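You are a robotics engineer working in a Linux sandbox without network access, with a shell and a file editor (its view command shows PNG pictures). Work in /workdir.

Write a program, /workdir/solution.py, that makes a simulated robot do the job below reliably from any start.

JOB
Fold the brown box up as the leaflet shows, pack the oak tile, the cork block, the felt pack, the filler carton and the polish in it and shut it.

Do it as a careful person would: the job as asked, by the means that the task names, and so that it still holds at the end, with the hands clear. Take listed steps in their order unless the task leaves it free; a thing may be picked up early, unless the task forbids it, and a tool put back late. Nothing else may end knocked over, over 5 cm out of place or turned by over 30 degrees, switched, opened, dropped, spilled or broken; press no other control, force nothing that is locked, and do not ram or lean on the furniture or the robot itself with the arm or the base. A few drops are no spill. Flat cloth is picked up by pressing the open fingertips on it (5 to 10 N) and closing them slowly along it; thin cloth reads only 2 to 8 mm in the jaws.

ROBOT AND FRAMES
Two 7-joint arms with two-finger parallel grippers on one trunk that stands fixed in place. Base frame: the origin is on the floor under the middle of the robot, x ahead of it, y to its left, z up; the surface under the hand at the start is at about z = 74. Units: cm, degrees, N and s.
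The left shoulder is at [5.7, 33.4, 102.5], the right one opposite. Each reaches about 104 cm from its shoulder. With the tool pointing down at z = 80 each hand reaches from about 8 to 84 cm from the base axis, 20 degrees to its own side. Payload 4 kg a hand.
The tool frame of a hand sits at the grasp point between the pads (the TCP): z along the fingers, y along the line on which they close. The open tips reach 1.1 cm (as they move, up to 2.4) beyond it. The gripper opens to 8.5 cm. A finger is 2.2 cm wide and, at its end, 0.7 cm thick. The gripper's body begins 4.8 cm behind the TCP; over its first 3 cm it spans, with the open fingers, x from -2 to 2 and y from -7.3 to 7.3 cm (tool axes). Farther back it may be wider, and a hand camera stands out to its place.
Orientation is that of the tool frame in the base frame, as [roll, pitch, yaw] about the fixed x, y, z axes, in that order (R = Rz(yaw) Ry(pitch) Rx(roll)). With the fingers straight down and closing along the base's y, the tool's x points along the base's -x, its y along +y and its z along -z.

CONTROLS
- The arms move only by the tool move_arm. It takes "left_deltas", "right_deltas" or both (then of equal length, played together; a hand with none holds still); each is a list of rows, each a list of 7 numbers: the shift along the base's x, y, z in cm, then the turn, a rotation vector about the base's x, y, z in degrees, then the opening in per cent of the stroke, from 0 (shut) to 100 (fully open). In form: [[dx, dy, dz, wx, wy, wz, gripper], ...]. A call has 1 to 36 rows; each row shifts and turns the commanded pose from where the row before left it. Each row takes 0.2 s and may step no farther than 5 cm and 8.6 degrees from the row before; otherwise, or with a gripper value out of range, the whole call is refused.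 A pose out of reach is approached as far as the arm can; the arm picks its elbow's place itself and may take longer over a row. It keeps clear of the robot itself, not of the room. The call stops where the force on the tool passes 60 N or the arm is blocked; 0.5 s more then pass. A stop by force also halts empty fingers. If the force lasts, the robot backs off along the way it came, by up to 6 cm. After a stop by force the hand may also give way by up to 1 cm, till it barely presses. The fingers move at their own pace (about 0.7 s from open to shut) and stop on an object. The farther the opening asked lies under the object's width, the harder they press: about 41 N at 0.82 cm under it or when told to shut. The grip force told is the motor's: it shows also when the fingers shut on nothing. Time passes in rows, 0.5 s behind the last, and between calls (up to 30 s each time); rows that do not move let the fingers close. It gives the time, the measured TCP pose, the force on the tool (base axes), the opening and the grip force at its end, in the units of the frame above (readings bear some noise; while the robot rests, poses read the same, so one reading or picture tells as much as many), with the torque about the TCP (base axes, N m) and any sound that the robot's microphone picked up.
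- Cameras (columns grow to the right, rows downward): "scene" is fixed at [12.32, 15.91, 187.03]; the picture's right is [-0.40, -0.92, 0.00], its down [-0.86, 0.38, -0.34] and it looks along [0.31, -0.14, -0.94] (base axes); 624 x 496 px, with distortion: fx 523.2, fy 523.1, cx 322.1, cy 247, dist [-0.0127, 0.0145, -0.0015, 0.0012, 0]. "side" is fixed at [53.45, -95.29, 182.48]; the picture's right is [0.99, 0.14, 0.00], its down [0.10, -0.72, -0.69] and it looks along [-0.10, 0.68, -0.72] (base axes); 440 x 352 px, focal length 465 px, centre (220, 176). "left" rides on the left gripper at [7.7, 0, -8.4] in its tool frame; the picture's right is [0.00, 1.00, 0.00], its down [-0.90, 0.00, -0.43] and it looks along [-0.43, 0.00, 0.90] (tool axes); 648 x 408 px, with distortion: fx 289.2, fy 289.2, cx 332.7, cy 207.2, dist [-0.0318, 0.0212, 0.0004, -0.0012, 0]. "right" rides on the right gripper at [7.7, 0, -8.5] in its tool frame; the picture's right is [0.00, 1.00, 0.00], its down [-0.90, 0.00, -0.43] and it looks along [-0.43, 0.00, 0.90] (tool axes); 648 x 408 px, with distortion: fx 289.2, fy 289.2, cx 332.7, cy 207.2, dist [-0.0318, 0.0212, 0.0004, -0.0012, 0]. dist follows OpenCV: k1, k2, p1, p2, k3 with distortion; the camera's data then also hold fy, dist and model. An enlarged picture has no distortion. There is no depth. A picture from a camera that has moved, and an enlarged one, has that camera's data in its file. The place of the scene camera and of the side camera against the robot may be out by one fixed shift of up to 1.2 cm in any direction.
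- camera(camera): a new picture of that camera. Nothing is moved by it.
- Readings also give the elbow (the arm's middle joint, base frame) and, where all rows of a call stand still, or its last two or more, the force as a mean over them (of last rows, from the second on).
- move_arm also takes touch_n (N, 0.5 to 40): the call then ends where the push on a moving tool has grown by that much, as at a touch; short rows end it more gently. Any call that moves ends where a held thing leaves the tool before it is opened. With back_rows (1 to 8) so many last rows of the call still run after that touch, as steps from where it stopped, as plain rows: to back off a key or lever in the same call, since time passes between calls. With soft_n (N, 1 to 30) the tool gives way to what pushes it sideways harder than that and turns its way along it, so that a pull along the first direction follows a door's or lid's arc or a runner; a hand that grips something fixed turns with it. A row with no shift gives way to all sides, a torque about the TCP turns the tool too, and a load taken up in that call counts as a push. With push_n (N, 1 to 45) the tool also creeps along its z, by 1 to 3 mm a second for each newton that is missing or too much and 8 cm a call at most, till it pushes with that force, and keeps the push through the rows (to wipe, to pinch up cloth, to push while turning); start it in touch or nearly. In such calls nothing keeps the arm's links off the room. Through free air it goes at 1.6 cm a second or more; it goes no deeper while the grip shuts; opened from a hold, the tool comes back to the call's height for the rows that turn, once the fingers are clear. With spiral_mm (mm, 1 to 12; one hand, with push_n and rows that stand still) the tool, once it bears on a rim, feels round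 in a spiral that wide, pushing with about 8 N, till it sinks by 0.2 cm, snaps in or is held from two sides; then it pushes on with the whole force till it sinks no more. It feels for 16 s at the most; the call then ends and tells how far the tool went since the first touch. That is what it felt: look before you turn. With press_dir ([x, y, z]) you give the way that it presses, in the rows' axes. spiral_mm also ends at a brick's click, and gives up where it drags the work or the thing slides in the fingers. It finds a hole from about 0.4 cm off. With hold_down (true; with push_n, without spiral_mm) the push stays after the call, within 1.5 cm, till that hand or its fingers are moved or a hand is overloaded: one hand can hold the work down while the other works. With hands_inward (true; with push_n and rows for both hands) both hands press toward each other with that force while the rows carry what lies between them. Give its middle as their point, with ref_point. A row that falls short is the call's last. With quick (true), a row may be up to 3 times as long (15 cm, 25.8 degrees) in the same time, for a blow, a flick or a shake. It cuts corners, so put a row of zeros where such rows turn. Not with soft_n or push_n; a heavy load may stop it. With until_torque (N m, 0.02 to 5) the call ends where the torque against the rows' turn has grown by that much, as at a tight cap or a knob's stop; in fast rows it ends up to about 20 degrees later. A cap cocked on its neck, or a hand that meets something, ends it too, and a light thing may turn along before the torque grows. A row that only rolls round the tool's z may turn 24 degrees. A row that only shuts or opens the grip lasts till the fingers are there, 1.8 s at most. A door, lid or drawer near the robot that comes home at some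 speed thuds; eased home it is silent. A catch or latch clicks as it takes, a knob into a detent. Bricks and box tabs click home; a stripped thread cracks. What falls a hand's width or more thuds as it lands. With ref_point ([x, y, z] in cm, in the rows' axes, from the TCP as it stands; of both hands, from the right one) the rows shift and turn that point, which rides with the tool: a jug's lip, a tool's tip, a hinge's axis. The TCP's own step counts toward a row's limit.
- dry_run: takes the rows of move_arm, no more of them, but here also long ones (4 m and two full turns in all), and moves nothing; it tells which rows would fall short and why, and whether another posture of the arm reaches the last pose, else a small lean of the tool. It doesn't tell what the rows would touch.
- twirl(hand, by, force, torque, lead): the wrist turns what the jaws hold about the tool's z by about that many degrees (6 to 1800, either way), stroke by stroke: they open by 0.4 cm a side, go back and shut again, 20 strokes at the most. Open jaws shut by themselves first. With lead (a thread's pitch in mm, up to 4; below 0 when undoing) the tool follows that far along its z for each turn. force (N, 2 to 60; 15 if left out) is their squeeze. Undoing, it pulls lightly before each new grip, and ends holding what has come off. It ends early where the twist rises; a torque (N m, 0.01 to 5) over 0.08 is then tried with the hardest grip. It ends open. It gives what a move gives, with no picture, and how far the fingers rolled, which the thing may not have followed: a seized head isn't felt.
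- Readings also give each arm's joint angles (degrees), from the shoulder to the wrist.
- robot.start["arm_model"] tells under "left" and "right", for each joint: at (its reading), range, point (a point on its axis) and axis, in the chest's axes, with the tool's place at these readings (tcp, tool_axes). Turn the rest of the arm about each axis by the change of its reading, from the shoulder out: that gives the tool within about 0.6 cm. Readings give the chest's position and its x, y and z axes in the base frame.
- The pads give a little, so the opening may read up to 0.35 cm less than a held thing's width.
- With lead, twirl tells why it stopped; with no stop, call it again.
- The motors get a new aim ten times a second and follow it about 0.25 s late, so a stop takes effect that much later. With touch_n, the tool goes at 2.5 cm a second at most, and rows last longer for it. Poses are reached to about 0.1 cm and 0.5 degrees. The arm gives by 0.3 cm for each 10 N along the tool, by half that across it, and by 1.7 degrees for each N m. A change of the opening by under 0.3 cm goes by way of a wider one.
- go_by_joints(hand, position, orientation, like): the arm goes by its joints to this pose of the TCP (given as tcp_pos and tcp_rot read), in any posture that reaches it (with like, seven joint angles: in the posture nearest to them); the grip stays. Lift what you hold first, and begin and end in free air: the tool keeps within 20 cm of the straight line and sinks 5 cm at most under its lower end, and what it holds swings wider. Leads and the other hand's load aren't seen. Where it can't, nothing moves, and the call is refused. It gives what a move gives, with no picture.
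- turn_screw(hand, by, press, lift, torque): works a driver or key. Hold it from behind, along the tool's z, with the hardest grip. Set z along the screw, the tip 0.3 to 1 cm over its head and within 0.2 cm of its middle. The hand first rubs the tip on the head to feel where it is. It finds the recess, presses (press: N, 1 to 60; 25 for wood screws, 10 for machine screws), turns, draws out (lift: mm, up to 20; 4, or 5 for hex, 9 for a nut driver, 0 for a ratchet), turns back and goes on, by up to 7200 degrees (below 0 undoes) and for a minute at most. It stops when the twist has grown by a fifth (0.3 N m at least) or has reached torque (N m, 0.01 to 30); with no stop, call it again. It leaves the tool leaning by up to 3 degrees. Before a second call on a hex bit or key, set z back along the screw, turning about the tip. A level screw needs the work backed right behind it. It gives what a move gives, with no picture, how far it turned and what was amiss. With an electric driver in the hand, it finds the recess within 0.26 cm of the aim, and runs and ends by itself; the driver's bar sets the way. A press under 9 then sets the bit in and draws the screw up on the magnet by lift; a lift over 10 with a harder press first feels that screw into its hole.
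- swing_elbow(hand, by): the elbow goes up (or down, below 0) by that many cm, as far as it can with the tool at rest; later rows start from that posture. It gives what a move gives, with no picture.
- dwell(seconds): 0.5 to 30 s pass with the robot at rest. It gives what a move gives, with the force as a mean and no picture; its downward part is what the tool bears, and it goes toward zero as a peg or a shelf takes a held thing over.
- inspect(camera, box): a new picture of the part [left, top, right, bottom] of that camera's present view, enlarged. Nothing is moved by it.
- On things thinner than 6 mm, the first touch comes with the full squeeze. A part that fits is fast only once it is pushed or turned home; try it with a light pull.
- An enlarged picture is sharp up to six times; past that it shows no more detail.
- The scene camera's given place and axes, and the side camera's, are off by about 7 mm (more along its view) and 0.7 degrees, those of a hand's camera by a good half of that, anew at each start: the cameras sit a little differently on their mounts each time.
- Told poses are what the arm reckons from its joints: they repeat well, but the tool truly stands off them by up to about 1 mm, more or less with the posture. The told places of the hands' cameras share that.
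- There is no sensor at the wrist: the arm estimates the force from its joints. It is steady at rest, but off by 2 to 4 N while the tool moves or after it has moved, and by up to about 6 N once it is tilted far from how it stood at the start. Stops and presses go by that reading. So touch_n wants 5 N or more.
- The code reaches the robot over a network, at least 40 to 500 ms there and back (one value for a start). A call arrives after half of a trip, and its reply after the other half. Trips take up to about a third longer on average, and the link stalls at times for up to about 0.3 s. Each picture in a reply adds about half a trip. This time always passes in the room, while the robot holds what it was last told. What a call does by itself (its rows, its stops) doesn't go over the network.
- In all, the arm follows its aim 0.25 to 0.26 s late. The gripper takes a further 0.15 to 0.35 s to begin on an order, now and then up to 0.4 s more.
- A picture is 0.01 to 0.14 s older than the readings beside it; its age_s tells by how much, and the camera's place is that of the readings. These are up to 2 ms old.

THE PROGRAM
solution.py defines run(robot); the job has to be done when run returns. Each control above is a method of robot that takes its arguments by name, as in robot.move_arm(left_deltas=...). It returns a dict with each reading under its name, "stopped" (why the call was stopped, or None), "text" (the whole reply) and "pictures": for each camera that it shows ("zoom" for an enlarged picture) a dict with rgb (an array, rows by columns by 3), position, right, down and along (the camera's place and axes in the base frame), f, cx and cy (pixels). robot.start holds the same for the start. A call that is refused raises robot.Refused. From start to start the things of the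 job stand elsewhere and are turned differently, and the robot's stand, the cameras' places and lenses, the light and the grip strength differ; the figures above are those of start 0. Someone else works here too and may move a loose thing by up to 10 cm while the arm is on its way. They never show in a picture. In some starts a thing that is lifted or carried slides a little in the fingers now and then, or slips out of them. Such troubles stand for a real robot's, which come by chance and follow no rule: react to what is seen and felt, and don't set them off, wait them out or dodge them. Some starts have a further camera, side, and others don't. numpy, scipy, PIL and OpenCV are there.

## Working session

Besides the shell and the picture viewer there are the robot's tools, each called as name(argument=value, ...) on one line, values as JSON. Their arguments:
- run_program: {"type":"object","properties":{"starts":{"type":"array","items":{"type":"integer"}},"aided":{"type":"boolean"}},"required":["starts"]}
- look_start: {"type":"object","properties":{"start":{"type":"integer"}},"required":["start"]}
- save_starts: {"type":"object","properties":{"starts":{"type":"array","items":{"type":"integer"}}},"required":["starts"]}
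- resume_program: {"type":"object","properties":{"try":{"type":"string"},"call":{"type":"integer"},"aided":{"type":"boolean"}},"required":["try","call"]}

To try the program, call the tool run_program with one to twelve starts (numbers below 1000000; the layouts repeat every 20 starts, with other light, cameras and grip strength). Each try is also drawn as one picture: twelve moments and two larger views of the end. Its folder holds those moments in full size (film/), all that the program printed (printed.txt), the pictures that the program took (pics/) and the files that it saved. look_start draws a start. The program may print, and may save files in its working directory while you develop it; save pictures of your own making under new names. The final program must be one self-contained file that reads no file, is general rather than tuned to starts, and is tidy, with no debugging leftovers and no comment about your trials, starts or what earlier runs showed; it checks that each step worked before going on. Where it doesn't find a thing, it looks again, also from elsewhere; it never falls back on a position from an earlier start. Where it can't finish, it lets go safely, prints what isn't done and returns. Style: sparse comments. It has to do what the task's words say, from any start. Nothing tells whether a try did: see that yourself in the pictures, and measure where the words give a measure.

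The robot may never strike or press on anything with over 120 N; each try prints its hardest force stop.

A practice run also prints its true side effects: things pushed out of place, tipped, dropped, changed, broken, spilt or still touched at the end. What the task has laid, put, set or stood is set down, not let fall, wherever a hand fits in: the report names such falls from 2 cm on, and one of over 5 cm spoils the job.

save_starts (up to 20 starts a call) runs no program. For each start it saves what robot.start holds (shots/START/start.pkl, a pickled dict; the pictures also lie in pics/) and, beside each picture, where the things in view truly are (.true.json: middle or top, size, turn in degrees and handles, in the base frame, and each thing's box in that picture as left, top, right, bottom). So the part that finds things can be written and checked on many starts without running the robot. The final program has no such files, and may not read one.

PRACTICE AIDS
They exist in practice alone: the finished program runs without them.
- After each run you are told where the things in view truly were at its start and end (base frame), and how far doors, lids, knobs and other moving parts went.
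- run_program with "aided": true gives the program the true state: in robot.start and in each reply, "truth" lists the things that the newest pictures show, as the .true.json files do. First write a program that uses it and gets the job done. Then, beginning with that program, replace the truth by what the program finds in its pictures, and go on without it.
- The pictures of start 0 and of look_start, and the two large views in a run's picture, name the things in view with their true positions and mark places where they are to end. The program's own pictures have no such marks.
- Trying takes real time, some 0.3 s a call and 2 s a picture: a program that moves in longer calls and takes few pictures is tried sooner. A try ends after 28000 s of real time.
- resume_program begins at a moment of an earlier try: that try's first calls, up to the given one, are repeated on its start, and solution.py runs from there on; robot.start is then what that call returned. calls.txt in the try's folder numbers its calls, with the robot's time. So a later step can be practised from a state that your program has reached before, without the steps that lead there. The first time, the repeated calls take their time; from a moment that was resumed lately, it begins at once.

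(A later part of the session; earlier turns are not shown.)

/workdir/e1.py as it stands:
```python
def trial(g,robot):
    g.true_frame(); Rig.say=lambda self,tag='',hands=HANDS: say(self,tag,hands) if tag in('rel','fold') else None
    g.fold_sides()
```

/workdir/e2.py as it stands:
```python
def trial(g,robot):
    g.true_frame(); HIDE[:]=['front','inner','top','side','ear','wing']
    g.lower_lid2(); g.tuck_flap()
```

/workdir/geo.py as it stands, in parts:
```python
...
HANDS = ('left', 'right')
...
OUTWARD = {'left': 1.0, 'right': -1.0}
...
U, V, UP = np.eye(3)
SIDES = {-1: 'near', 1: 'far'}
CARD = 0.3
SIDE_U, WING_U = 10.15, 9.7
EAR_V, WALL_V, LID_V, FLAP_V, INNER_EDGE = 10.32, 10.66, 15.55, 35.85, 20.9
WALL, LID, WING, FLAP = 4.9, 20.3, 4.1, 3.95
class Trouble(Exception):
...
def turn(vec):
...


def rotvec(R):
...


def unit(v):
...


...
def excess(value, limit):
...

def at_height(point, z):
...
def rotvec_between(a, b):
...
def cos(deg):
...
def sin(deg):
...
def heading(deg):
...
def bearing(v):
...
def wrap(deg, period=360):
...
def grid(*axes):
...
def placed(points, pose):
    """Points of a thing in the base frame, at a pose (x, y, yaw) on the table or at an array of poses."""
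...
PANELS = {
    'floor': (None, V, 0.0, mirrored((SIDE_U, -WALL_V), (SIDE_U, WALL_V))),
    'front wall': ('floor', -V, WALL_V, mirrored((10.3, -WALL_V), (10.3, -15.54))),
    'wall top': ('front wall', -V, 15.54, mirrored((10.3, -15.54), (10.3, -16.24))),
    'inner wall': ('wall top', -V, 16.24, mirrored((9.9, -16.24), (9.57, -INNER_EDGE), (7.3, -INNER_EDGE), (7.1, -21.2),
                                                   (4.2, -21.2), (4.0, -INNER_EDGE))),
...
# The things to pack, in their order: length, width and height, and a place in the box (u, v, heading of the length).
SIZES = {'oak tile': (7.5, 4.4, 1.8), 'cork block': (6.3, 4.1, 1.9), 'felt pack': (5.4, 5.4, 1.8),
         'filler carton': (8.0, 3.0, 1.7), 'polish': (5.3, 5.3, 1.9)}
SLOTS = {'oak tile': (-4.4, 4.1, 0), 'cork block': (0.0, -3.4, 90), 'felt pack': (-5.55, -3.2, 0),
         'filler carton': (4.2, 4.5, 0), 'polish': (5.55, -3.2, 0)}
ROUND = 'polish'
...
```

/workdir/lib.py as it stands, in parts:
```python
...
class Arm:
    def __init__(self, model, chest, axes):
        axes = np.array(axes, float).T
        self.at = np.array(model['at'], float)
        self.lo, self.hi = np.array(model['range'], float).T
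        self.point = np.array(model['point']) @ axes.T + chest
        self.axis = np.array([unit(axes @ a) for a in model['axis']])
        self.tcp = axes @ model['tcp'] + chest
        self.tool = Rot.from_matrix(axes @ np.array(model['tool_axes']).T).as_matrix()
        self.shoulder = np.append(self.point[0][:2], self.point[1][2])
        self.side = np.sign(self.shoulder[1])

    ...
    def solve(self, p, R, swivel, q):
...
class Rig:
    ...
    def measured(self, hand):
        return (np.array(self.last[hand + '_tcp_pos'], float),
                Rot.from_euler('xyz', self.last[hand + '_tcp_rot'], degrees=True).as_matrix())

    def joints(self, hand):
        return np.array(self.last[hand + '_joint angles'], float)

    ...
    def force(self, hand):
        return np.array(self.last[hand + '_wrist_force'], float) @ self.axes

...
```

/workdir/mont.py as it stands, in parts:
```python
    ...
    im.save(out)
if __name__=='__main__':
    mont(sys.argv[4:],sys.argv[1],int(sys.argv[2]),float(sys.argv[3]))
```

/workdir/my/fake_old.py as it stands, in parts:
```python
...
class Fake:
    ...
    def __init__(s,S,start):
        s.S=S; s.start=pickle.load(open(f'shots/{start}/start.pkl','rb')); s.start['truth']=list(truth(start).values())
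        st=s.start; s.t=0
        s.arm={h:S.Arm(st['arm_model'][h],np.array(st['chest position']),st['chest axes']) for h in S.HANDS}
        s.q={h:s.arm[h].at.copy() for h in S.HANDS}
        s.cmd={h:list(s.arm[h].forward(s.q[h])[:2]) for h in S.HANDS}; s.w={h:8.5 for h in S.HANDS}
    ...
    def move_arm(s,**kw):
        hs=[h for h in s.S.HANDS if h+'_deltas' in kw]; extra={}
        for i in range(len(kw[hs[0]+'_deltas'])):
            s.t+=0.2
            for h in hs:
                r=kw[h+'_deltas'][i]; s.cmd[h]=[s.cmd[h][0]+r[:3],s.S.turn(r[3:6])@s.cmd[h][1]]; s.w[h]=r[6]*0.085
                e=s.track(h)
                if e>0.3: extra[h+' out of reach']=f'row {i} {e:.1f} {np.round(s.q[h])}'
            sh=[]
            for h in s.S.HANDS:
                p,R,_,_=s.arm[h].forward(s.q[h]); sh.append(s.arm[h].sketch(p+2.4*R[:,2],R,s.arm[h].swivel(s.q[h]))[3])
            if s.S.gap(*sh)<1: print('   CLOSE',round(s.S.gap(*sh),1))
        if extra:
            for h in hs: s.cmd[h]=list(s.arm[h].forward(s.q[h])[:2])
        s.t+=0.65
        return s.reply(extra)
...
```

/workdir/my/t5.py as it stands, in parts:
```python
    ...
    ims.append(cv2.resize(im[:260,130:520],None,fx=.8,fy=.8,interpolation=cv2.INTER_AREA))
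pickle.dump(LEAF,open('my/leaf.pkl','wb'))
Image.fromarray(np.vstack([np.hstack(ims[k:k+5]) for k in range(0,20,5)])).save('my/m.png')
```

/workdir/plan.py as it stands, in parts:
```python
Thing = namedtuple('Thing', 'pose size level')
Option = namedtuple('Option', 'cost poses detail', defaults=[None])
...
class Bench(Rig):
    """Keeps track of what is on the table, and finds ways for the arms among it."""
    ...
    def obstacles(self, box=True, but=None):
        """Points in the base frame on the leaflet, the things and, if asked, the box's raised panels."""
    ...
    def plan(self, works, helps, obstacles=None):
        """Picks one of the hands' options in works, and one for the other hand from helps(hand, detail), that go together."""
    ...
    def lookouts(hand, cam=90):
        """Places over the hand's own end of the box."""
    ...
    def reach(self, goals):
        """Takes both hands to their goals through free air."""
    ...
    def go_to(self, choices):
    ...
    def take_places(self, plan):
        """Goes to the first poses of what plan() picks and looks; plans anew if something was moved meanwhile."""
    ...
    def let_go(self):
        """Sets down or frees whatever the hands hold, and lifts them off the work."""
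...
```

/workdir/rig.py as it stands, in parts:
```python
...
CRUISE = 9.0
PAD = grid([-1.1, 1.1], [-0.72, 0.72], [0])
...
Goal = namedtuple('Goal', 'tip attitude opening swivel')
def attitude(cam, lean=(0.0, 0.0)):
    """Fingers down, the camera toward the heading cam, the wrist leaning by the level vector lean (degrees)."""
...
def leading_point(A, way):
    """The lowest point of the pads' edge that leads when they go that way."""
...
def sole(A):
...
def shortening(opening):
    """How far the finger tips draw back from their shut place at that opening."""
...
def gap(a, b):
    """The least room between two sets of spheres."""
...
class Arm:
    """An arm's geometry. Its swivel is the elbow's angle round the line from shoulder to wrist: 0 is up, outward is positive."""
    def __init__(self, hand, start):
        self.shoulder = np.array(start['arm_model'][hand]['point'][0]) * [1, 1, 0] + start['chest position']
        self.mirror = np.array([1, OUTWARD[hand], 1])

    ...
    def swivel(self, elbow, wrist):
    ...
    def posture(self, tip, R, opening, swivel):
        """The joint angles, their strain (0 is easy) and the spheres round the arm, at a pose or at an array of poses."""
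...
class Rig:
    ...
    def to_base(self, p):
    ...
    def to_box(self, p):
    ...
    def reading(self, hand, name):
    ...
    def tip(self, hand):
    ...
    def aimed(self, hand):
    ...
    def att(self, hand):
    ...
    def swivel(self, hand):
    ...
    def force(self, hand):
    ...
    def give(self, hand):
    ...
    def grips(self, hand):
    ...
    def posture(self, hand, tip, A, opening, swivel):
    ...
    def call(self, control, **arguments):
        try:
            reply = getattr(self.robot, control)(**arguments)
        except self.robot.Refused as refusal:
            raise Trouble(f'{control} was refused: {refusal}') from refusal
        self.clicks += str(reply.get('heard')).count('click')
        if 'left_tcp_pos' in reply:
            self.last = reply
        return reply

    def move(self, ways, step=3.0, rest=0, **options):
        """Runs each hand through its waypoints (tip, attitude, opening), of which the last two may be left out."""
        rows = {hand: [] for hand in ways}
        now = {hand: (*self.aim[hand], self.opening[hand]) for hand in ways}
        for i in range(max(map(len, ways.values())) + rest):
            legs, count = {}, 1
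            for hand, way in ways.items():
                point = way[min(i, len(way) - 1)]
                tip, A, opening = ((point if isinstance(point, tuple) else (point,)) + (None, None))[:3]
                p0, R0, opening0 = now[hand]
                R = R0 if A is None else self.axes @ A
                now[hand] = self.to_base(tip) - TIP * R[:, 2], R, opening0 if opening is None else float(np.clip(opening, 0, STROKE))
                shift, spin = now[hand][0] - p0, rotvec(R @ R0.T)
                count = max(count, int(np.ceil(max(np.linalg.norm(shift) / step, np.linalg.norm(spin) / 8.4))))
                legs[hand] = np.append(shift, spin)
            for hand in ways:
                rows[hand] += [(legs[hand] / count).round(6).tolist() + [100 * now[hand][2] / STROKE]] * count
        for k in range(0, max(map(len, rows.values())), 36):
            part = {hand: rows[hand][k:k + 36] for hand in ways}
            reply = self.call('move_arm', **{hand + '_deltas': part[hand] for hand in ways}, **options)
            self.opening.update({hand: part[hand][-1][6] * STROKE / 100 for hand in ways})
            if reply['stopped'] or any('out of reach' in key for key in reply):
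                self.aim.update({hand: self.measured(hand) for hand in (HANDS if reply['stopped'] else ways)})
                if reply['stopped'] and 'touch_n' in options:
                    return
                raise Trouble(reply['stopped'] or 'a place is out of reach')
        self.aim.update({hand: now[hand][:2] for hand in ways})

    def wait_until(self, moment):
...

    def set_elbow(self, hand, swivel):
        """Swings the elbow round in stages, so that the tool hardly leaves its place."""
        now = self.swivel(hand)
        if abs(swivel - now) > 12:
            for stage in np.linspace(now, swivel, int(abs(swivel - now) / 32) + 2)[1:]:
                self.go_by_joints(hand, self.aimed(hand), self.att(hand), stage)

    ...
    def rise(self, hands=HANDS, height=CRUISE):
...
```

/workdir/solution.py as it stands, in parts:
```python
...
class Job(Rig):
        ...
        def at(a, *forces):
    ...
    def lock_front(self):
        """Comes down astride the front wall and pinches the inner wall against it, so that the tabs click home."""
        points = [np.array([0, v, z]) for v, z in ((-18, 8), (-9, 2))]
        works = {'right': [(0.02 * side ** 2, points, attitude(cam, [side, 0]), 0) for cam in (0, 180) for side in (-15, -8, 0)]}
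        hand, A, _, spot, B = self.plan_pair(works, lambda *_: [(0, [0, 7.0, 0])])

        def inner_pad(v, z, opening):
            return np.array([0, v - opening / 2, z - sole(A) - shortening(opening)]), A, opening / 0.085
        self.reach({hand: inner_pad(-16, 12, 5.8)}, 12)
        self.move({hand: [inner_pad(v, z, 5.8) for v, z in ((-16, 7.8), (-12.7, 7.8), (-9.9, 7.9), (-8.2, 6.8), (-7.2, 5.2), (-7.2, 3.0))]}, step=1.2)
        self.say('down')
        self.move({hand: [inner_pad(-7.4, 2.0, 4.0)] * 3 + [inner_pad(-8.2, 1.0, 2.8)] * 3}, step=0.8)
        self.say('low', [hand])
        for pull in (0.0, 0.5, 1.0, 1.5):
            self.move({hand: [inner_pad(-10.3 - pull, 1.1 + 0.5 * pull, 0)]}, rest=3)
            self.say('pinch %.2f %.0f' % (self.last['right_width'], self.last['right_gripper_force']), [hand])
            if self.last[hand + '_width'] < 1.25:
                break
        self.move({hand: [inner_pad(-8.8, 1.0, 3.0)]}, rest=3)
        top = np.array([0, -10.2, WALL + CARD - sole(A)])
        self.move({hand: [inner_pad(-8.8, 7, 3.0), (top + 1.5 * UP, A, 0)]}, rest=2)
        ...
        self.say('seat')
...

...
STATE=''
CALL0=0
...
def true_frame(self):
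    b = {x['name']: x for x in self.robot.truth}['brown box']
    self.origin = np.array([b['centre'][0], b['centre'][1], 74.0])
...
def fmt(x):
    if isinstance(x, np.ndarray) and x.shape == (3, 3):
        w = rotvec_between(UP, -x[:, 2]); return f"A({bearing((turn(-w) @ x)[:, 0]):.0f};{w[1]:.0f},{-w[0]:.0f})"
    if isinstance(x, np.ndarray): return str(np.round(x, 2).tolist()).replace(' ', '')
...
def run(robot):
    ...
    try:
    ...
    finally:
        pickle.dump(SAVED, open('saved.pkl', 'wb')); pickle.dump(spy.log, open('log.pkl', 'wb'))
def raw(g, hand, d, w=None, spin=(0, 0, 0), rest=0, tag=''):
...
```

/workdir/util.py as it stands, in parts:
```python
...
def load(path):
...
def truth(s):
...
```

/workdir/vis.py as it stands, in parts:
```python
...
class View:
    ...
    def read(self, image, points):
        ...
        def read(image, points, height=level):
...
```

```bash
cd /workdir && cat > job.py <<'E'


def posed(points, A, opening=0):
    return [(np.array(point, float), A, opening) for point in points]


def holds(hand, u, v):
    """Ways for a shut hand to press the card on the table."""
    leans = grid([-24, -16, -8, 0, 8], OUTWARD[hand] * np.array([0, 8, 16, 24, 30]))
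    return [Option(0.015 * lean @ lean, posed([(u, v, CRUISE), (u, v, CARD)], attitude(cam, lean)))
            for cam in (0, 90, 180, 270) for lean in leans]


def on_lid(u, *links, face=CARD / 2):
    """A place on the outer face of the back wall or of the lid; each link is a bend and a length."""
    point, total = np.array([u, WALL_V, CARD / 2]), 0.0
    for bend, length in links:
        total += bend
        ray = cos(total) * V + sin(total) * UP
        point = point + length * ray
    return point + face * np.cross(ray, U)


class Job(Bench):
    def press_point(self, holder, push):
        spot, A, _ = holder.poses[1]
        return spot - sole(A) * UP + self.give(holder.hand) @ push, A

    def hold_down(self, holder, push, first=None, second=None):
        """Puts the holding hand down in two moves, which the other hand may share."""
        spot, A = self.press_point(holder, np.zeros(3))
        self.move({holder.hand: [(spot + 0.8 * UP, A)], **(first or {})})
        self.move({holder.hand: [self.press_point(holder, -2 * UP), self.press_point(holder, push)], **(second or {})}, step=0.8)

    def press_on(self, hand, goal, way, most):
        """Makes up for the arm's give until the tips are level with the goal along that way."""
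        for _ in range(4):
            short = (goal - self.tip(hand)) @ way
            if short < 0.07 or -self.force(hand) @ way > most:
                break
            self.move({hand: [self.aimed(hand) + min(1.2 * short, 0.6) * way]})

    def check_bends(self, expected, slack):
        self.rise()
        self.look(expected)
        for name, bend in expected.items():
            if self.bends[name] < bend - slack:
                raise Trouble(f'the {name} is bent by only {self.bends[name]:.0f} degrees')

    def lift_edge(self, work, holder, out, width, angle, push, heave):
        """Presses the finger tips against a flat panel's edge and takes it up by friction."""
        hand, hinge, A = work.hand, work.detail, work.poses[0][1]
        lead = at_height(leading_point(A, -out), sole(A))
        edge = hinge + width * out - lead
        self.hold_down(holder, 0.45 * push * out - 40 * UP, {hand: [(edge + 0.7 * out + 0.8 * UP, A)]}, {hand: [edge + 0.7 * out - 0.15 * UP]})
        C = self.give(hand)
        self.move({hand: [edge - 0.1 * UP - 0.2 * out, edge - 0.1 * out - C @ (push * out)]}, step=0.7, rest=1)
        arc = []
        for a in np.degrees(np.append([0.1, 0.3], np.arange(0.6, np.radians(angle) * width + 0.25, 0.5)) / width):
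            ray, normal = cos(a) * out + sin(a) * UP, cos(a) * UP - sin(a) * out
            arc.append(hinge + (width - 0.1) * ray - lead + C @ (heave * min(1, a / 6) * normal - push * ray))
        self.move({hand: arc}, rest=1)

    def fold_panel(self, name, width, places, hold_spot, angle, seconds):
        """Lifts a flat panel at one of the places along it, and bends it so far that it stays up when it has sprung back."""
        _, out, crease, _ = PANELS[name]
        along = np.abs(np.cross(UP, out))
        options = []
        for place, flip, inward, aside in grid(places, [0, 180], range(0, 21, 4), range(-21, 22, 7)):
            hinge = crease * out + place * along
            points = [hinge + reach * out + z * UP for reach, z in ((width + 1.8, 7), (width + 1.8, 0), (1, 3.5), (-2, 1))]
            options.append(Option(0.3 * abs(place - np.mean(places)) + 0.6 * inward + 0.03 * inward ** 2 + 0.02 * aside ** 2,
                                  posed(points, attitude(bearing(out) + flip, aside * along - inward * out)), hinge))
        work, holder = self.take_places(lambda: self.plan(
            dict.fromkeys(HANDS, options), lambda hand, hinge: holds(hand, *hold_spot(hinge @ along + 2 * OUTWARD[hand]))))
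        hand, hinge, A = work.hand, work.detail, work.poses[0][1]
        if self.bends[name] < 20:
            self.lift_edge(work, holder, out, width, 48, 15, 5)
        else:
            self.hold_down(holder, 7 * out - 40 * UP)
        C = self.give(hand)
        shank = -unit((A[:, 2] @ out) * out + A[2, 2] * UP)

        def carrying(bend, push=0.0, heave=0.0):
            """The tips' place while the panel lies on the side of the fingers."""
            ray, normal = cos(bend) * out + sin(bend) * UP, cos(bend) * UP - sin(bend) * out
            edge = hinge + CARD / 2 * (UP - normal) + width * ray
            return edge - 1.1 * (shank if shank @ normal > 0 else ray) - leading_point(A, -out) + C @ (heave * normal - push * ray)
        low = at_height(carrying(16) + 0.5 * out, 0.2 - sole(A))
        way = [(self.tip(hand), A), carrying(45) + 0.9 * out + UP, low + 1.5 * UP + 0.3 * out, low]
        way += [carrying(a, np.interp(a, [45, 90], [6, 0]), np.interp(a, [20, 35, 130], [1, 5, 7])) for a in np.linspace(21, angle, 10)]
        self.move({hand: way}, step=1.8)
        until = self.last['time_s'] + seconds
        self.press_on(hand, carrying(angle), cos(angle) * UP - sin(angle) * out, 32)
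        self.wait_until(until)
        self.move({hand: [carrying(a) for a in np.linspace(angle, 0.5 * angle, 5)[1:]] + [carrying(0.5 * angle) + out]})

    def fold_side(self, side):
        name = SIDES[side] + ' side'
        self.fold_panel(name, WALL, (-7, -3.5, 0, 3.5, 7), lambda v: (-5 * side, np.clip(v, -8, 8)), 154, 7)
        self.check_bends({name: 90}, 15)

    def fold_wing(self, side):
        name = SIDES[side] + ' wing'
        self.fold_panel(name, WING, (22.5, 27, 31.5), lambda v: (-4.5 * side, np.clip(v, 19, 31)), 156, 7)
        self.check_bends({name: 94}, 14)

    def fold_flap(self):
        self.fold_panel('flap', FLAP, (-6, -3, 0, 3, 6), lambda u: (0.5 * u, 18), 100, 0)
        self.check_bends({'flap': 51}, 20)

    def fold_ears(self, end):
        """Sweeps both ears at one end round their creases, into the box."""
        hand = 'left' if end > 0 else 'right'
        points = [(15.8, end * 12.4, 8)] + [(side * u, end * v, 2.5) for side in SIDES for u, v in ((15.8, 12.4), (8, 4))]
        options = [Option(0.01 * lean @ lean + 2 * excess(-lean[0], 0.5 * abs(lean[1])), posed(points, attitude(cam, lean)))
                   for cam in (0, 90, 180, 270) for lean in grid(range(-24, 1, 4), [8 * end, 16 * end, 24 * end])]
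        work, holder = self.take_places(lambda: self.plan({hand: options}, lambda hand, _: holds(hand, 0, -7 * end)))
        A = work.poses[0][1]
        self.hold_down(holder, -28 * UP)
        for side in (1, -1):
            start = np.array([side * (15.8 + 4 * max(0, side * A[0, 2])), end * 12.4, 2.3])
            way = [(at_height(start, 8), A), start]
            for a in np.linspace(-8, 162, 11):
                ray, normal = cos(a) * end * V - sin(a) * side * U, -sin(a) * end * V - cos(a) * side * U
                # The rising finger keeps the ear's lower edge off the card beneath.
                hinge = np.array([side * (SIDE_U + CARD), end * EAR_V, np.interp(a, [5, 70, 100, 160], [1.8, 3.3, 3.3, 2.7])])
                stout = max((PAD @ A.T @ normal).max(), 1.4 * abs(A[:, 1] @ normal)) + abs(A[:, 2] @ normal)
                way.append(hinge + 4.3 * ray - (stout + CARD / 2) * normal + A[:, 2])
            self.move({hand: way}, rest=14)
            self.move({hand: [way[-1] + 3.2 * ray, at_height(way[-1] + 3.2 * ray, 8)]})
        self.check_bends({f'{name} {"back" if end > 0 else "front"} ear': 90 for name in SIDES.values()}, 28)

    def raise_front(self):
        """Raises the front wall and bends the inner wall over the ears."""
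        options = [Option(0.6 * abs(u) + 0.02 * aside ** 2,
                          posed([(u, -23, CRUISE), (u, -22.9, 0), (u, -12, 9), (u, -8, 5)], attitude(cam, [aside, 0])), np.array([u, -WALL_V, 0]))
                   for u, cam, aside in grid([0, -2.9, 2.9, -5.65, 5.65, -8.5, 8.5], [90, 270], [-15, -8, 0, 8])]
        work, holder = self.take_places(lambda: self.plan({'right': options}, lambda hand, hinge: holds(hand, 0.55 * hinge[0], 6)))
        hand, hinge, A = work.hand, work.detail, work.poses[0][1]
        width = INNER_EDGE - WALL_V + CARD * (4 < abs(hinge[0]) < 7.3)
        if self.bends['front wall'] < 15:
            self.lift_edge(work, holder, -V, width, 33, 11, 2.5)
            self.wait_until(self.last['time_s'] + 2.5)
        else:
            self.hold_down(holder, -5 * V - 40 * UP)

        def pushing(wall, curl, reach=4.2):
            top = hinge + CARD / 2 * UP + WALL * (sin(wall) * UP - cos(wall) * V)
            ray = sin(wall + curl) * UP - cos(wall + curl) * V
            touch = top + (5.3 * ray - 1.2 * UP if wall + curl < 90 else reach * ray) - CARD / 2 * np.cross(ray, U)
            return touch - leading_point(A, V if wall + curl <= 180 else -V)
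        low = hinge - [leading_point(A, V)[0], width + 1.7, sole(A) - 0.05]
        self.move({hand: [(self.tip(hand), A), self.tip(hand) - 1.5 * V + UP, low + 4 * UP, low + 0.5 * UP, low]})
        stages = (8, 22), (20, 36), (35, 40), (52, 42), (68, 46), (78, 58), (83, 75), (86, 93, 5.6), (88, 107, 3.6), (88, 125, 3.6)
        self.move({hand: [low + V] + [pushing(*stage) for stage in stages]}, step=0.9, rest=15)
        self.rise([hand], 12)
        self.check_bends({'front wall': 51, 'wall top': 60}, 26)

    def lock_front(self):
        """Comes down astride the front wall, pinches the inner wall against it and presses the tabs home."""
        def inner_pad(A, v, z, opening):
            return np.array([0, v - opening / 2, z - sole(A) - shortening(opening)]), A, opening
        options = [Option(0.02 * aside ** 2, [inner_pad(attitude(cam, [aside, 0]), v, z, 5.8) for v, z in ((-16, 12), (-7.2, 3))])
                   for cam, aside in grid([0, 180], [-15, -8, 0])]
        work, holder = self.take_places(lambda: self.plan({'right': options}, lambda hand, _: holds(hand, 0, 6)))
        hand, A = work.hand, work.poses[0][1]
        pad, clicks = partial(inner_pad, A), self.clicks
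        self.hold_down(holder, -5 * V - 40 * UP)
        self.move({hand: [pad(v, z, 5.8) for v, z in ((-16, 7.8), (-12.7, 7.8), (-9.9, 7.9), (-8.2, 6.8), (-7.2, 5.2), (-7.2, 3))]}, step=1.2)
        self.move({hand: [pad(-7.4, 2, 4)] * 3 + [pad(-8.2, 1, 2.8)] * 3}, step=0.8)
        for pull in (0.0, 0.5, 1.0, 1.5):
            self.move({hand: [pad(-10.3 - pull, 1.1 + 0.5 * pull, 0)]}, rest=3)
            thickness = self.reading(hand, 'width')
            if thickness < 1.25:
                break
        self.move({hand: [pad(-8.8, 1, 3)]}, rest=3)
        top = np.array([0, -10.2, WALL + CARD - sole(A)])
        self.move({hand: [pad(-8.8, 7, 3), (top + 1.5 * UP, A, 0)]}, rest=2)
        for push in (25, 35, 45):
            self.move({hand: [top, top - self.give(hand) @ (push * UP)]}, step=0.8, rest=8)
            if self.clicks >= clicks + 2:
                break
        self.bends['inner wall'] = self.bends['wall top'] = 90
        self.check_bends({'front wall': 90}, 10)

    def raise_back(self):
        """Pinches the flap and draws the lid up taut, so that the back wall's crease takes the bend."""
        def pinching(u, A, angle, opening=0):
            lid = min(0.35 * angle, 13.0)
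            A = turn(0.19 * angle * U) @ A
            return on_lid(u, (angle - lid, WALL), (lid, LID), face=0) - 1.4 * A[:, 2], A, opening
        options = []
        for u, cam, aside in grid([0, -5], [0, 180], range(-30, 1, 6)):
            A = attitude(cam, [aside, 0])
            poses = [pinching(u, A, *stage) for stage in ((0, 7), (60, 0), (105, 0))]
            options.append(Option(0.01 * aside ** 2 + 0.1 * abs(u), posed([at_height(poses[0][0], 7)], A, 7) + poses, u))
        work, holder = self.take_places(lambda: self.plan({'left': options}, lambda hand, u: holds(hand, 0.5 * u, 0)))
        hand, pose = work.hand, partial(pinching, work.detail, work.poses[0][1])
        self.hold_down(holder, -32 * UP, {hand: [pose(0, 7)]})
        self.move({hand: [pose(0, opening) for opening in (5.1, 3.4, 1.7, 0)]}, rest=4)
        if not self.grips(hand):
            raise Trouble('the flap is not between the fingers')
        C = self.give(hand)
        way = [(p + C @ (4 * unit((p - WALL_V * V) * [0, 1, 1])), A) for p, A, _ in map(pose, np.linspace(0, 105, 11))]
        self.move({hand: way}, step=2.0, rest=25)
        self.move({hand: [pose(angle) for angle in (92, 80, 68)]})
        p, A, _ = pose(66)
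        self.move({hand: [(p, A, 6)] * 4 + [p - 5 * A[:, 2]]})
        self.bends.update({'flap': 34, 'lid': -2})
        self.check_bends({'back wall': 30}, 15)

    def grasps(self, name):
        """Ways to take a thing across its width and to set it into its place, leaning about the line between the pads."""
        pose, size, level = self.things[name]
        centre, yaw = at_height(self.to_box(pose), level), pose[2] - self.pose[2]
        *slot, slot_yaw = SLOTS[name]
        width, options = size[1], []
        for cam, lean, flip, room in grid(yaw + np.arange(0, 360, 30 if name == ROUND else 90 if size[0] == width else 180),
                                          range(-36, 37, 9), [0, 180], [2.2, 1.2]):
            A, B = (attitude(way, lean * heading(way)) for way in (cam, slot_yaw + flip))
            above = (0.3 - sole(A)) * UP
            take, put = (point + above + shortening(width) * T[:, 2] for point, T in ((centre, A), (np.append(slot, CARD), B)))
            options.append(Option(0.03 * lean ** 2 + 12 * (2.2 - room), posed([take + 6 * UP, take], A, width + room)
                                  + posed([put + 7 * UP, put], B, width + 0.7)))
        return options

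    def pack(self, name):
        if name not in self.things:
            self.go_to(self.plan({'left': self.lookouts('left')}, lambda hand, _: self.lookouts(hand)))
            raise Trouble('it is not to be seen')
        self.take_places(lambda: self.plan(dict.fromkeys(HANDS, self.grasps(name)), lambda hand, _: self.lookouts(hand), self.obstacles(but=name)))
        work, helper = self.plan(dict.fromkeys(HANDS, self.grasps(name)), lambda hand, _: self.lookouts(hand), self.obstacles(but=name))
        hand, (over, take, above, put) = work.hand, work.poses
        if np.linalg.norm(over[0] - self.aimed(hand)) > 2.5 or np.linalg.norm(rotvec(over[1] @ self.att(hand).T)) > 20:
            self.go_to((work, helper))
        size = self.things[name].size
        grip = size[1] - 0.7
        self.move({hand: [over, take[0] + 2.5 * UP, take]}, step=2.0)
        self.move({hand: [(take[0], None, grip)]}, rest=3)
        if not self.grips(hand):
            self.move({hand: [take]}, rest=3)
            raise Trouble('it is not between the fingers')
        del self.things[name]
        self.reach({hand: Goal(*above[:2], grip, work.swivel), helper.hand: Goal(*helper.poses[0], helper.swivel)})
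        if not self.grips(hand):
            raise Trouble('it has slipped from the fingers')
        self.move({hand: [put[0] + 1.2 * UP]}, step=2.0)
        self.move({hand: [put[0] - 0.3 * UP]}, step=0.3, touch_n=7)
        self.move({hand: [(self.tip(hand), None, put[2])]}, rest=3)
        self.move({hand: [self.aimed(hand) - 3 * put[1][:, 2]]})
        self.rise()
        self.things[name] = Thing(np.append(self.to_base(put[0])[:2], self.pose[2] + SLOTS[name][2]), size, CARD)
        self.look()
        if name not in self.in_sight or np.abs(self.to_box(self.things[name].pose)[:2] - SLOTS[name][:2]).max() > 1.2:
            raise Trouble('it is not in its place')

    def shut_lid(self):
        """Swings the lid over, pushes its flap in behind the front wall and presses the lid home."""
        low = np.clip(self.bends['back wall'] + 0.8 * self.bends['lid'] - 15, 8, 30)

        def sweep(u, A):
            way = [on_lid(u, (wall, WALL), (0, LID)) + 2.8 * A[:, 2] for wall in np.linspace(low, 48, 4)]
            stages = (54, 6, 17.5), (72, 4, 16), (84, 6, 9), (92, 12, 7.5), (92, 25, 6.2), (92, 40, 5.2), (93, 55, 5.2)
            way += [on_lid(u, (wall, WALL), (lid, s)) for wall, lid, s in stages]
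            return np.maximum(np.array([way[0] + 4 * V] + way) - leading_point(A, -V), [-np.inf, -np.inf, 1.5])

        def tucks(hand, u):
            return [Option(0.02 * aside ** 2, posed([(u / 2, -10.9, CRUISE), (u / 2, -10.9, WALL - 0.53)], attitude(270, [aside, -33]))
                           + posed([(u / 2, -17.5, 5.8)], attitude(270, [aside, 0]))) for aside in (0, -6, -12)]
        options = []
        for u, aside in grid([0, -3, -6], range(-24, 1, 6)):
            A = attitude(90, [aside, 35])
            options.append(Option(0.03 * aside ** 2 + abs(u), posed([*sweep(u, A), (u, -3, 6)], A), u))
        work, helper = self.take_places(lambda: self.plan({'left': options}, tucks))
        u, A, (before, B, _) = work.detail, work.poses[0][1], helper.poses[2]

        def pressing(lid, s, push):
            return on_lid(u, (92, WALL), (lid, s)) - leading_point(A, V) - self.give('left') @ (push * UP)
        self.hold_down(helper, -20 * UP)
        self.move({'left': work.poses[:-1]}, step=2.0)
        p = self.tip('right')
        self.move({'right': [p, p + UP, before + 1.2 * UP, (before, B)]})
        self.move({'left': [pressing(lid, 3, 9) for lid in (62, 72)]}, step=0.5)
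        C, D = self.give('left'), self.give('right')
        backstop, top = self.aimed('left'), np.array([before[0], -10.2, WALL + CARD - sole(B)])
        self.move({'right': [top + 0.6 * UP - 4.6 * V]})
        for share in (0.33, 0.66, 1):
            self.move({'left': [backstop - C @ (share * 7 * V)], 'right': [top + 0.6 * UP - (1 - share) * 4.6 * V + D @ (share * 7 * V)]}, step=0.6)
        self.move({'right': [top + D @ (4 * V - 22 * UP)]}, step=0.6)
        p = self.tip('left')
        self.move({'left': [p, p + 2 * UP, pressing(56, 14, 0)]})
        for lid in (68, 72, 76, 80, 82):
            self.move({'left': [pressing(lid, 14, 6)]}, step=0.8)
        p = self.tip('right')
        self.move({'right': [p, p + 0.5 * UP - 0.6 * V, p + UP - 3 * V]}, step=1.0)
        self.move({'left': [pressing(87.5, 14.3, 4)]}, step=0.8, rest=30)
        self.rise()
        self.wait_until(self.last['time_s'] + 3)
        self.bends.update({'back wall': 90, 'flap': 90})
        self.check_bends({'lid': 90}, 5)

    def steps(self):
        return {'fold the near side up': partial(self.fold_side, -1),
                'fold the far side up': partial(self.fold_side, 1),
                'fold the front ears in': partial(self.fold_ears, -1),
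                'fold the back ears in': partial(self.fold_ears, 1),
                'raise the front wall': self.raise_front,
                'lock the front wall': self.lock_front,
                'fold the near wing up': partial(self.fold_wing, -1),
                'fold the far wing up': partial(self.fold_wing, 1),
                'fold the flap up': self.fold_flap,
                'raise the back wall': self.raise_back,
                **{'pack the ' + name: partial(self.pack, name) for name in SIZES},
                'shut the lid': self.shut_lid}

    def attempt(self, title, step):
        for tries in range(4):
            try:
                if tries:
                    self.look()
                step()
                return True
            except Trouble as trouble:
                print(f'Could not {title}: {trouble}')
                self.let_go()
        return False


def run(robot):
    job = Job(robot)
    steps = {'find the box': job.survey, **job.steps()}
    for title, step in list(steps.items()):
        if not job.attempt(title, step):
            print('Not done: ' + ', '.join(steps))
            return
        del steps[title]
    print('The box is folded, packed and shut.')
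E
cat > dev.py <<'E'


# ---- development harness ----
import pickle, base64, traceback, time, sys
def fmt(x):
    if isinstance(x, np.ndarray) and x.shape == (3, 3):
        w = rotvec_between(UP, -x[:, 2]); return f"A({bearing((turn(-w) @ x)[:, 0]):.0f};{w[1]:.0f},{-w[0]:.0f})"
    if isinstance(x, np.ndarray): return str(np.round(x, 1).tolist()).replace(' ', '').replace('.0,', ',').replace('.0]', ']')
    if isinstance(x, (tuple, list)): return '(' + ' '.join(map(fmt, x)) + ')'
    if isinstance(x, float): return f'{x:.1f}'
    return str(x)
def panel(n):
    n = n[10:].replace('left', 'near').replace('right', 'far').replace('lid wing', 'wing').replace('lid flap', 'flap').replace('side wall', 'side')
    return n
def abbr(n): return {'far wing': 'Fw', 'near wing': 'Nw', 'flap': 'flap', 'lid': 'lid'}.get(n) or ''.join(w[0] for w in n.replace('near', 'N').replace('far', 'F').split())
LINES = []
def log(s, loud=False):
    LINES.append(s)
    if loud or LOUD: print(s)
LOUD = False
class Spy:
    def __init__(self, robot):
        self.robot, self.start, self.Refused = robot, robot.start, robot.Refused
        self.n = CALL0; self.truth = {x['name']: x for x in robot.start.get('truth', [])}; self.g = None; self.shown = {}
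    def __getattr__(self, name):
        f = getattr(self.robot, name)
        def call(**kw):
            self.n += 1
            r = f(**kw)
            self.truth.update({x['name']: x for x in r.get('truth', [])})
            for k, v in r.items():
                if 'out of reach' in k: log(f'SHORT #{self.n} {k[:5]} {v} {r[k.split()[0].split("_")[0] + "_joint angles"]}', True)
                if k == 'heard': log(f'SOUND #{self.n} {v}')
            if r.get('stopped'): log(f'STOP #{self.n} ' + r['stopped'][:150])
            return r
        return call
def true_pose(g):
    b = g.robot.truth['brown box']; return np.array(b['centre'][:2] + [b['yaw']])
def true_thing(g, n):
    b = g.robot.truth[n]; return np.array(b['centre'][:2] + [b['yaw'] + 90 * (n == 'oak tile')])
def say(g, tag, hands):
    s = f" #{g.robot.n} t{g.last['time_s']:.0f} {tag} "
    for h in hands:
        s += f"{h[0]}:{fmt(g.tip(h))} F{fmt(np.round(g.force(h)))} " + (f"w{g.last[h + '_width']:.2f}/{g.last[h + '_gripper_force']:.0f} " if g.last[h + '_width'] > .1 else '')
    for n, x in g.robot.truth.items():
        if n == 'brown box':
            v = np.append(g.to_box(x['centre'])[:2], [x['yaw'] - g.pose[2], x['tilt']])
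            if np.abs(v - g.robot.shown.get(n, 9)).max() > .15: s += f"box{fmt(v)} "; g.robot.shown[n] = v
        if 'now' in x and n.startswith('brown') and abs(x['now'] - g.robot.shown.get(n, 0)) > 1.5:
            s += f"{abbr(panel(n))}={x['now']:.0f} "; g.robot.shown[n] = x['now']
    log(s)
def patch(cls, name):
    def deco(f):
        old = getattr(cls, name); setattr(cls, name, lambda self, *a, **k: f(self, partial(old, self), *a, **k))
    return deco
SLOW = []
@patch(Rig, 'move')
def _(g, old, ways, step=3.0, rest=0, **o):
    tag = sys._getframe(2).f_code.co_name; n = max(map(len, ways.values()))
    try:
        if (tag, n) not in SLOW: return old(ways, step, rest, **o)
        for i in range(n):
            old({h: [w[min(i, len(w) - 1)]] for h, w in ways.items()}, step, rest if i == n - 1 else 0, **o); say(g, f' s{i}', ways)
    finally: say(g, tag, ways)
@patch(Rig, 'set_elbow')
def _(g, old, hand, swivel):
    if abs(g.swivel(hand) - swivel) > 12: log(f' elbow {hand} {g.swivel(hand):.0f}->{swivel} q{fmt(g.reading(hand, "joint angles").round())}')
    old(hand, swivel)
@patch(Bench, 'plan')
def _(g, old, *a):
    r = old(*a)
    log(' plan ' + ' + '.join(f'{c.hand[0]} c{c.cost:.0f} {fmt(c.poses[0][0])}{fmt(c.poses[0][1])} sw{c.swivel}' for c in r) + f' gap{gap(r[0].spheres, r[1].spheres):.1f}')
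    return r
def seen(g, tag):
    T = g.robot.truth; s = f' {tag} #{g.robot.n} '
    if 'brown box' in T:
        s += 'err' + fmt(g.pose - true_pose(g)); now = {panel(n): x['now'] for n, x in T.items() if 'now' in x}
        s += ''.join(f' {abbr(n)}={b:.0f}/{now[n]:.0f}' for n, b in g.bends.items() if n in now and abs(b - now[n]) > 3)
        for n, t in g.things.items():
            if n in T:
                e = t.pose - true_thing(g, n); e[2] = wrap(e[2], 90 if n == 'felt pack' else 180) * (n != ROUND)
                if np.abs(e / [.45, .45, 4]).max() > 1: s += f' {n[:3]}{fmt(e)}'
    else: s += fmt(g.pose) + ''.join(f' {abbr(n)}={b:.0f}' for n, b in g.bends.items() if b) + ''.join(f' {n[:3]}{fmt(g.to_box(t.pose)[:2])}' for n, t in g.things.items())
    log(s + ''.join(f' no-{n[:3]}' for n in SIZES if n not in g.in_sight))
@patch(Bench, 'look')
def _(g, old, *a, **k):
    r = old(*a, **k); seen(g, 'MOVED' if r else 'look'); return r
SAVED = {}
def state(g): return pickle.dumps({k: ({n: tuple(t) for n, t in v.items()} if k == 'things' else v) for k, v in g.__dict__.items() if k not in ('robot', 'last', 'arm', 'views')})
def run(robot):
    spy = Spy(robot); g = Job(spy)
    if STATE:
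        g.__dict__.update(pickle.loads(base64.b64decode(STATE))); g.things = {n: Thing(*t) for n, t in g.things.items()}
    steps = list({'find the box': g.survey, **g.steps()}.items())
    try:
        for k, (title, step) in list(enumerate(steps))[FIRST:LAST + 1]:
            SAVED[k] = (spy.n, state(g)); log(f'== {k} {title} #{spy.n} t{g.last.get("time_s", 0):.0f}')
            if not g.attempt(title, step): log('FAILED ' + title, True); break
            if k == 0: seen(g, 'survey'); log(' offsets ' + ' '.join(c + fmt(o) for c, o in g.offsets.items()))
        else:
            SAVED[k + 1] = (spy.n, state(g)); log(f'DONE #{spy.n} t{g.last["time_s"]:.0f} cpu{time.process_time():.0f}', True)
    finally:
        pickle.dump(SAVED, open('saved.pkl', 'wb')); open('log.txt', 'w').write('\n'.join(LINES) + '\n')
@patch(Bench, 'let_go')
def _(g, old):
    log(f'TROUBLE #{g.robot.n} {sys.exc_info()[1]}'); old()
E
cat > mk.py <<'E'
# usage: mk.py final | mk.py LAST [run-prefix FIRST]   (extra.py is appended if present)
import sys,glob,pickle,base64,os
src=''.join(open(f).read() for f in ('geo.py','vis.py','rig.py','plan.py','job.py'))
if sys.argv[1]!='final':
    state,n,first='',0,0
    if len(sys.argv)>2:
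        run=sorted(glob.glob(f'runs/{sys.argv[2]}*'))[-1]; first=int(sys.argv[3])
        n,s=pickle.load(open(glob.glob(run+'/**/saved.pkl',recursive=True)[0],'rb'))[first]
        state=base64.b64encode(s).decode(); print('resume',run,n)
    src+=f'\nSTATE={state!r}\nCALL0={n}\nFIRST={first}\nLAST={sys.argv[1]}\n'+open('dev.py').read()+(open('extra.py').read() if os.path.exists('extra.py') else '')
compile(src,'solution.py','exec'); open('solution.py','w').write(src)
E
cat > fake.py <<'E'
# kinematic stand-in for the robot: min-norm IK, no contacts, vision replaced by truth.  usage: fake.py starts...
import pickle,numpy as np,sys,time,os
from util import truth
import solution as S
Rot=S.Rot
class Chain:
    def __init__(s,m,chest):
        s.at=np.array(m['at']); s.lo,s.hi=np.array(m['range']).T; s.point=np.array(m['point'])+chest; s.axis=S.unit(m['axis'])
        s.tcp=np.array(m['tcp'])+chest; s.tool=Rot.from_matrix(np.array(m['tool_axes']).T).as_matrix()
    def forward(s,q):
        R,t=np.eye(3),np.zeros(3); P=[];A=[]
        for a,c,st in zip(s.axis,s.point,S.turn(s.axis*(q-s.at)[:,None])):
            P.append(R@c+t);A.append(R@a);t=t+R@(c-st@c);R=R@st
        return R@s.tcp+t,R@s.tool,np.array(P),np.array(A)
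class Fake:
    class Refused(Exception): pass
    def __init__(s,start):
        s.start=st=pickle.load(open(f'shots/{start}/start.pkl','rb')); st['truth']=list(truth(start).values()); s.t=0; s.no=start
        s.arm={h:Chain(st['arm_model'][h],np.array(st['chest position'])) for h in S.HANDS}; s.geo={h:S.Arm(h,st) for h in S.HANDS}
        s.q={h:s.arm[h].at.copy() for h in S.HANDS}
        s.cmd={h:list(s.arm[h].forward(s.q[h])[:2]) for h in S.HANDS}; s.w={h:8.5 for h in S.HANDS}
    def reply(s,extra={}):
        r=dict(stopped=None,text='',time_s=s.t,pictures={},heard='click click',**extra)
        for h in S.HANDS:
            p,R,P,_=s.arm[h].forward(s.q[h])
            r.update({h+'_tcp_pos':p,h+'_tcp_rot':Rot.from_matrix(R).as_euler('xyz',degrees=True),h+'_wrist_force':[0,0,0],h+'_joint angles':s.q[h].round(1),h+'_width':max(s.w[h],.3),h+'_gripper_force':20,h+'_elbow':P[3]})
        return r
    def track(s,h):
        a=s.arm[h]; q=s.q[h]; p,R=s.cmd[h]
        for _ in range(30):
            t,T,pts,ax=a.forward(q); err=np.r_[p-t,20*np.radians(S.rotvec(R@T.T))]
            if np.linalg.norm(err)<0.02: break
            J=np.vstack([np.cross(ax,t-pts).T,20*ax.T])
            q=np.clip(q+np.degrees(J.T@np.linalg.solve(J@J.T+1*np.eye(6),err)),a.lo,a.hi)
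        s.q[h]=q; tip=t+2.4*T[:,2]
        s.sh[h]=s.geo[h].posture(tip,T,s.w[h],s.geo[h].swivel(pts[3],tip-33.4*T[:,2]))[2]
        return np.linalg.norm(err)
    sh={}
    def move_arm(s,**kw):
        hs=[h for h in S.HANDS if h+'_deltas' in kw]; extra={}; close=9; lim=set(); leaf=9
        for i in range(len(kw[hs[0]+'_deltas'])):
            s.t+=0.2
            for h in hs:
                r=kw[h+'_deltas'][i]; assert np.linalg.norm(r[:3])<=5 and np.linalg.norm(r[3:6])<=8.6 and 0<=r[6]<=100
                s.cmd[h]=[s.cmd[h][0]+r[:3],S.turn(r[3:6])@s.cmd[h][1]]; s.w[h]=r[6]*0.085
                e=s.track(h)
                if e>0.3: extra[h+' out of reach']=f'row {i} {e:.1f}'
                lim|={h[0]+str(k+1) for k in range(7) if min(s.q[h][k]-s.arm[h].lo[k],s.arm[h].hi[k]-s.q[h][k])<1}
                leaf=min(leaf,(s.leaf.query(s.sh[h][:,:3])[0]-s.sh[h][:,3]).min())
            close=min(close,S.gap(s.sh['left'],s.sh['right']))
        if close<1: S.log(f'CLOSE {close:.1f}')
        if leaf<.5: S.log(f'LEAF {leaf:.1f}')
        if lim: S.log(f'LIMIT {lim}')
        if extra:
            for h in hs: s.cmd[h]=list(s.arm[h].forward(s.q[h])[:2])
        s.t+=0.65
        return s.reply(extra)
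    def go_by_joints(s,hand,position,orientation,like):
        d=np.abs(s.q[hand]-like).max(); s.t+=1+d/18
        if d>70: S.log(f'BIGJOINT {d:.0f}')
        s.q[hand]=np.array(like); s.cmd[hand]=[np.array(position),Rot.from_euler('xyz',orientation,degrees=True).as_matrix()]; s.track(hand)
        return s.reply()
    def dwell(s,seconds): s.t+=seconds; return s.reply()
LEAF=pickle.load(open('my/leaf.pkl','rb'))
def survey(g):
    g.pose=S.true_pose(g); g.leaflet=LEAF[g.robot.robot.no]; g.robot.robot.leaf=S.cKDTree(S.placed(S.LEAFLET,g.leaflet))
    g.things={n:S.Thing(S.true_thing(g,n),S.SIZES[n],0) for n in S.SIZES}; g.in_sight=set(S.SIZES)
    g.go_to(g.plan({'left':g.lookouts('left')},lambda h,_:g.lookouts(h)))
def look(g,expected=None,**k): g.bends.update(expected or {}); return False
S.Bench.survey=survey; S.Bench.look=look
if __name__=='__main__':
    os.makedirs('my/fk',exist_ok=True)
    for st in sys.argv[1:]:
        S.LINES.clear(); print('START',st); S.run(Fake(int(st))); os.replace('log.txt',f'my/fk/{st}.txt')
E
rm -f e1.py e2.py fk.py lib.py; python3 mk.py 99 && time python3 fake.py 6 && grep -v '^ #\|SOUND' my/fk/6.txt
```

```text
START 6
DONE #183 t449 cpu9
== 0 find the box #0 t0
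 plan l c3 [0,22,18]A(-90;-0,-0) sw32 + r c3 [0,-10,18]A(90;-0,-0) sw32 gap11.4
 elbow right 13->32 q[20,39,-17,71,11,72,47]
 survey #2 err[0,0,0]
 offsets scene[0,0,0,0,0,0] right[0,0,0,0,0,0] left[0,0,0,0,0,0] side[0,0,0,0,0,0]
== 1 fold the near side up #2 t6
 plan l c2 [-16.8,0,7]A(-180;-0,7) sw32 + r c1 [5,-2,9]A(90;-0,-8) sw32 gap3.1
== 2 fold the far side up #11 t31
 plan r c21 [16.8,-7,7]A(-0;-12,-7) sw32 + l c2 [-5,-5,9]A(180;-8,8) sw32 gap2.9
 elbow right 19->32 q[14,57,-20,58,21,54,-41]
== 3 fold the front ears in #21 t58
 plan r c1 [15.8,-12.4,8]A(-0;-4,-8) sw32 + l c1 [0,7,9]A(180;-0,-0) sw32 gap3.0
CLOSE 0.1
CLOSE 0.1
== 4 fold the back ears in #30 t83
 plan l c7 [15.8,12.4,8]A(0;-4,8) sw32 + r c0 [0,-7,9]A(0;-0,-0) sw32 gap3.2
 elbow left 14->32 q[8,61,-13,44,4,70,-8]
CLOSE 0.3
== 5 raise the front wall #40 t113
 plan r c4 [0,-23,9]A(-90;8,-0) sw32 + l c0 [0,6,9]A(0;-0,-0) sw32 gap3.7
 elbow right 15->32 q[3,43,-20,83,11,63,-121]
== 6 lock the front wall #52 t146
 plan r c3 [0,-18.9,11.5]A(0;-0,-0) sw32 + l c0 [0,6,9]A(0;-0,-0) sw32 gap3.2
 elbow right 49->32 q[-12,53,-63,86,49,72,-65]
== 7 fold the near wing up #63 t170
 plan r c12 [-15.6,22.5,7]A(-180;-0,-14) sw32 + l c0 [4.5,24.5,9]A(0;-0,-0) sw32 gap3.4
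 elbow right 70->32 q[34,74,-74,55,69,73,87]
== 8 fold the far wing up #74 t201
 plan l c6 [15.6,22.5,7]A(0;-4,-0) sw32 + r c5 [-4.5,20.5,9]A(180;-8,-16) sw32 gap4.4
== 9 fold the flap up #83 t224
 plan l c2 [0,41.6,7]A(90;-0,-0) sw32 + r c5 [-1,18,9]A(180;-8,-16) sw32 gap7.9
 elbow left 11->32 q[-19,47,-12,78,11,57,-79]
== 10 raise the back wall #92 t245
 plan l c11 [-5.4,35.9,7]A(180;-18,-0) sw32 + r c10 [-2.5,0,9]A(-0;8,-16) sw32 gap2.9
 elbow left 71->32 q[-56,67,-84,113,85,64,129]
 elbow right 5->32 q[25,48,-5,74,-17,57,-27]
== 11 pack the oak tile #104 t282
 plan l c3 [8.6,48.6,6.1]A(-101;-0,-0) sw32 + r c5 [6,-10,18]A(90;-0,-0) sw32 gap3.2
 elbow right 46->32 q[5,55,-54,56,42,86,35]
 plan l c2 [8.6,48.6,6.1]A(-101;-0,-0) sw32 + r c2 [6,-10,18]A(90;-0,-0) sw32 gap3.2
== 12 pack the cork block #115 t303
 plan l c6 [-11.6,48.4,6.3]A(8;9,1) sw32 + r c3 [0,-18,18]A(90;-0,-0) sw32 gap3.1
 elbow left 6->32 q[-26,44,-6,85,8,60,15]
 plan l c2 [-11.6,48.4,6.3]A(8;9,1) sw32 + r c2 [0,-18,18]A(90;-0,-0) sw32 gap3.1
== 13 pack the felt pack #126 t327
 plan l c12 [-11.4,-29.1,6.1]A(12;9,2) sw32 + r c2 [6,-10,18]A(90;-0,-0) sw32 gap3.1
 plan l c11 [-11.4,-29.1,6.1]A(12;9,2) sw32 + r c2 [6,-10,18]A(90;-0,-0) sw32 gap3.1
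CLOSE 1.0
 elbow left 63->32 q[3,64,-74,91,72,74,98]
== 14 pack the filler carton #137 t350
 plan r c4 [10.2,-35.9,6.2]A(108;-0,-0) sw32 + l c1 [0,22,18]A(-90;-0,-0) sw32 gap3.2
 plan r c3 [10.2,-35.9,6.2]A(108;-0,-0) sw32 + l c0 [0,22,18]A(-90;-0,-0) sw32 gap3.2
 elbow right 18->32 q[32,64,-16,39,15,78,-49]
== 15 pack the polish #148 t371
 plan r c7 [-8,-40.4,5.9]A(-3;-0,-0) sw32 + l c0 [0,22,18]A(-90;-0,-0) sw32 gap10.4
 plan r c7 [-8.1,-40.4,6.1]A(-3;9,-0) sw32 + l c0 [0,22,18]A(-90;-0,-0) sw32 gap9.5
 elbow right 62->32 q[8,68,-68,66,69,78,104]
== 16 shut the lid #159 t394
 plan l c4 [0,38.5,2.9]A(90;-0,35) sw32 + r c48 [0,-10.9,9]A(-90;-0,-33) sw32 gap6.5
 elbow left 1->32 q[-26,63,1,61,-30,79,-45]
 elbow right 4->32 q[6,40,-5,100,-47,40,-70]
DONE #183 t449 cpu9
real	0m9.353s
user	0m9.078s
sys	0m0.377s
```

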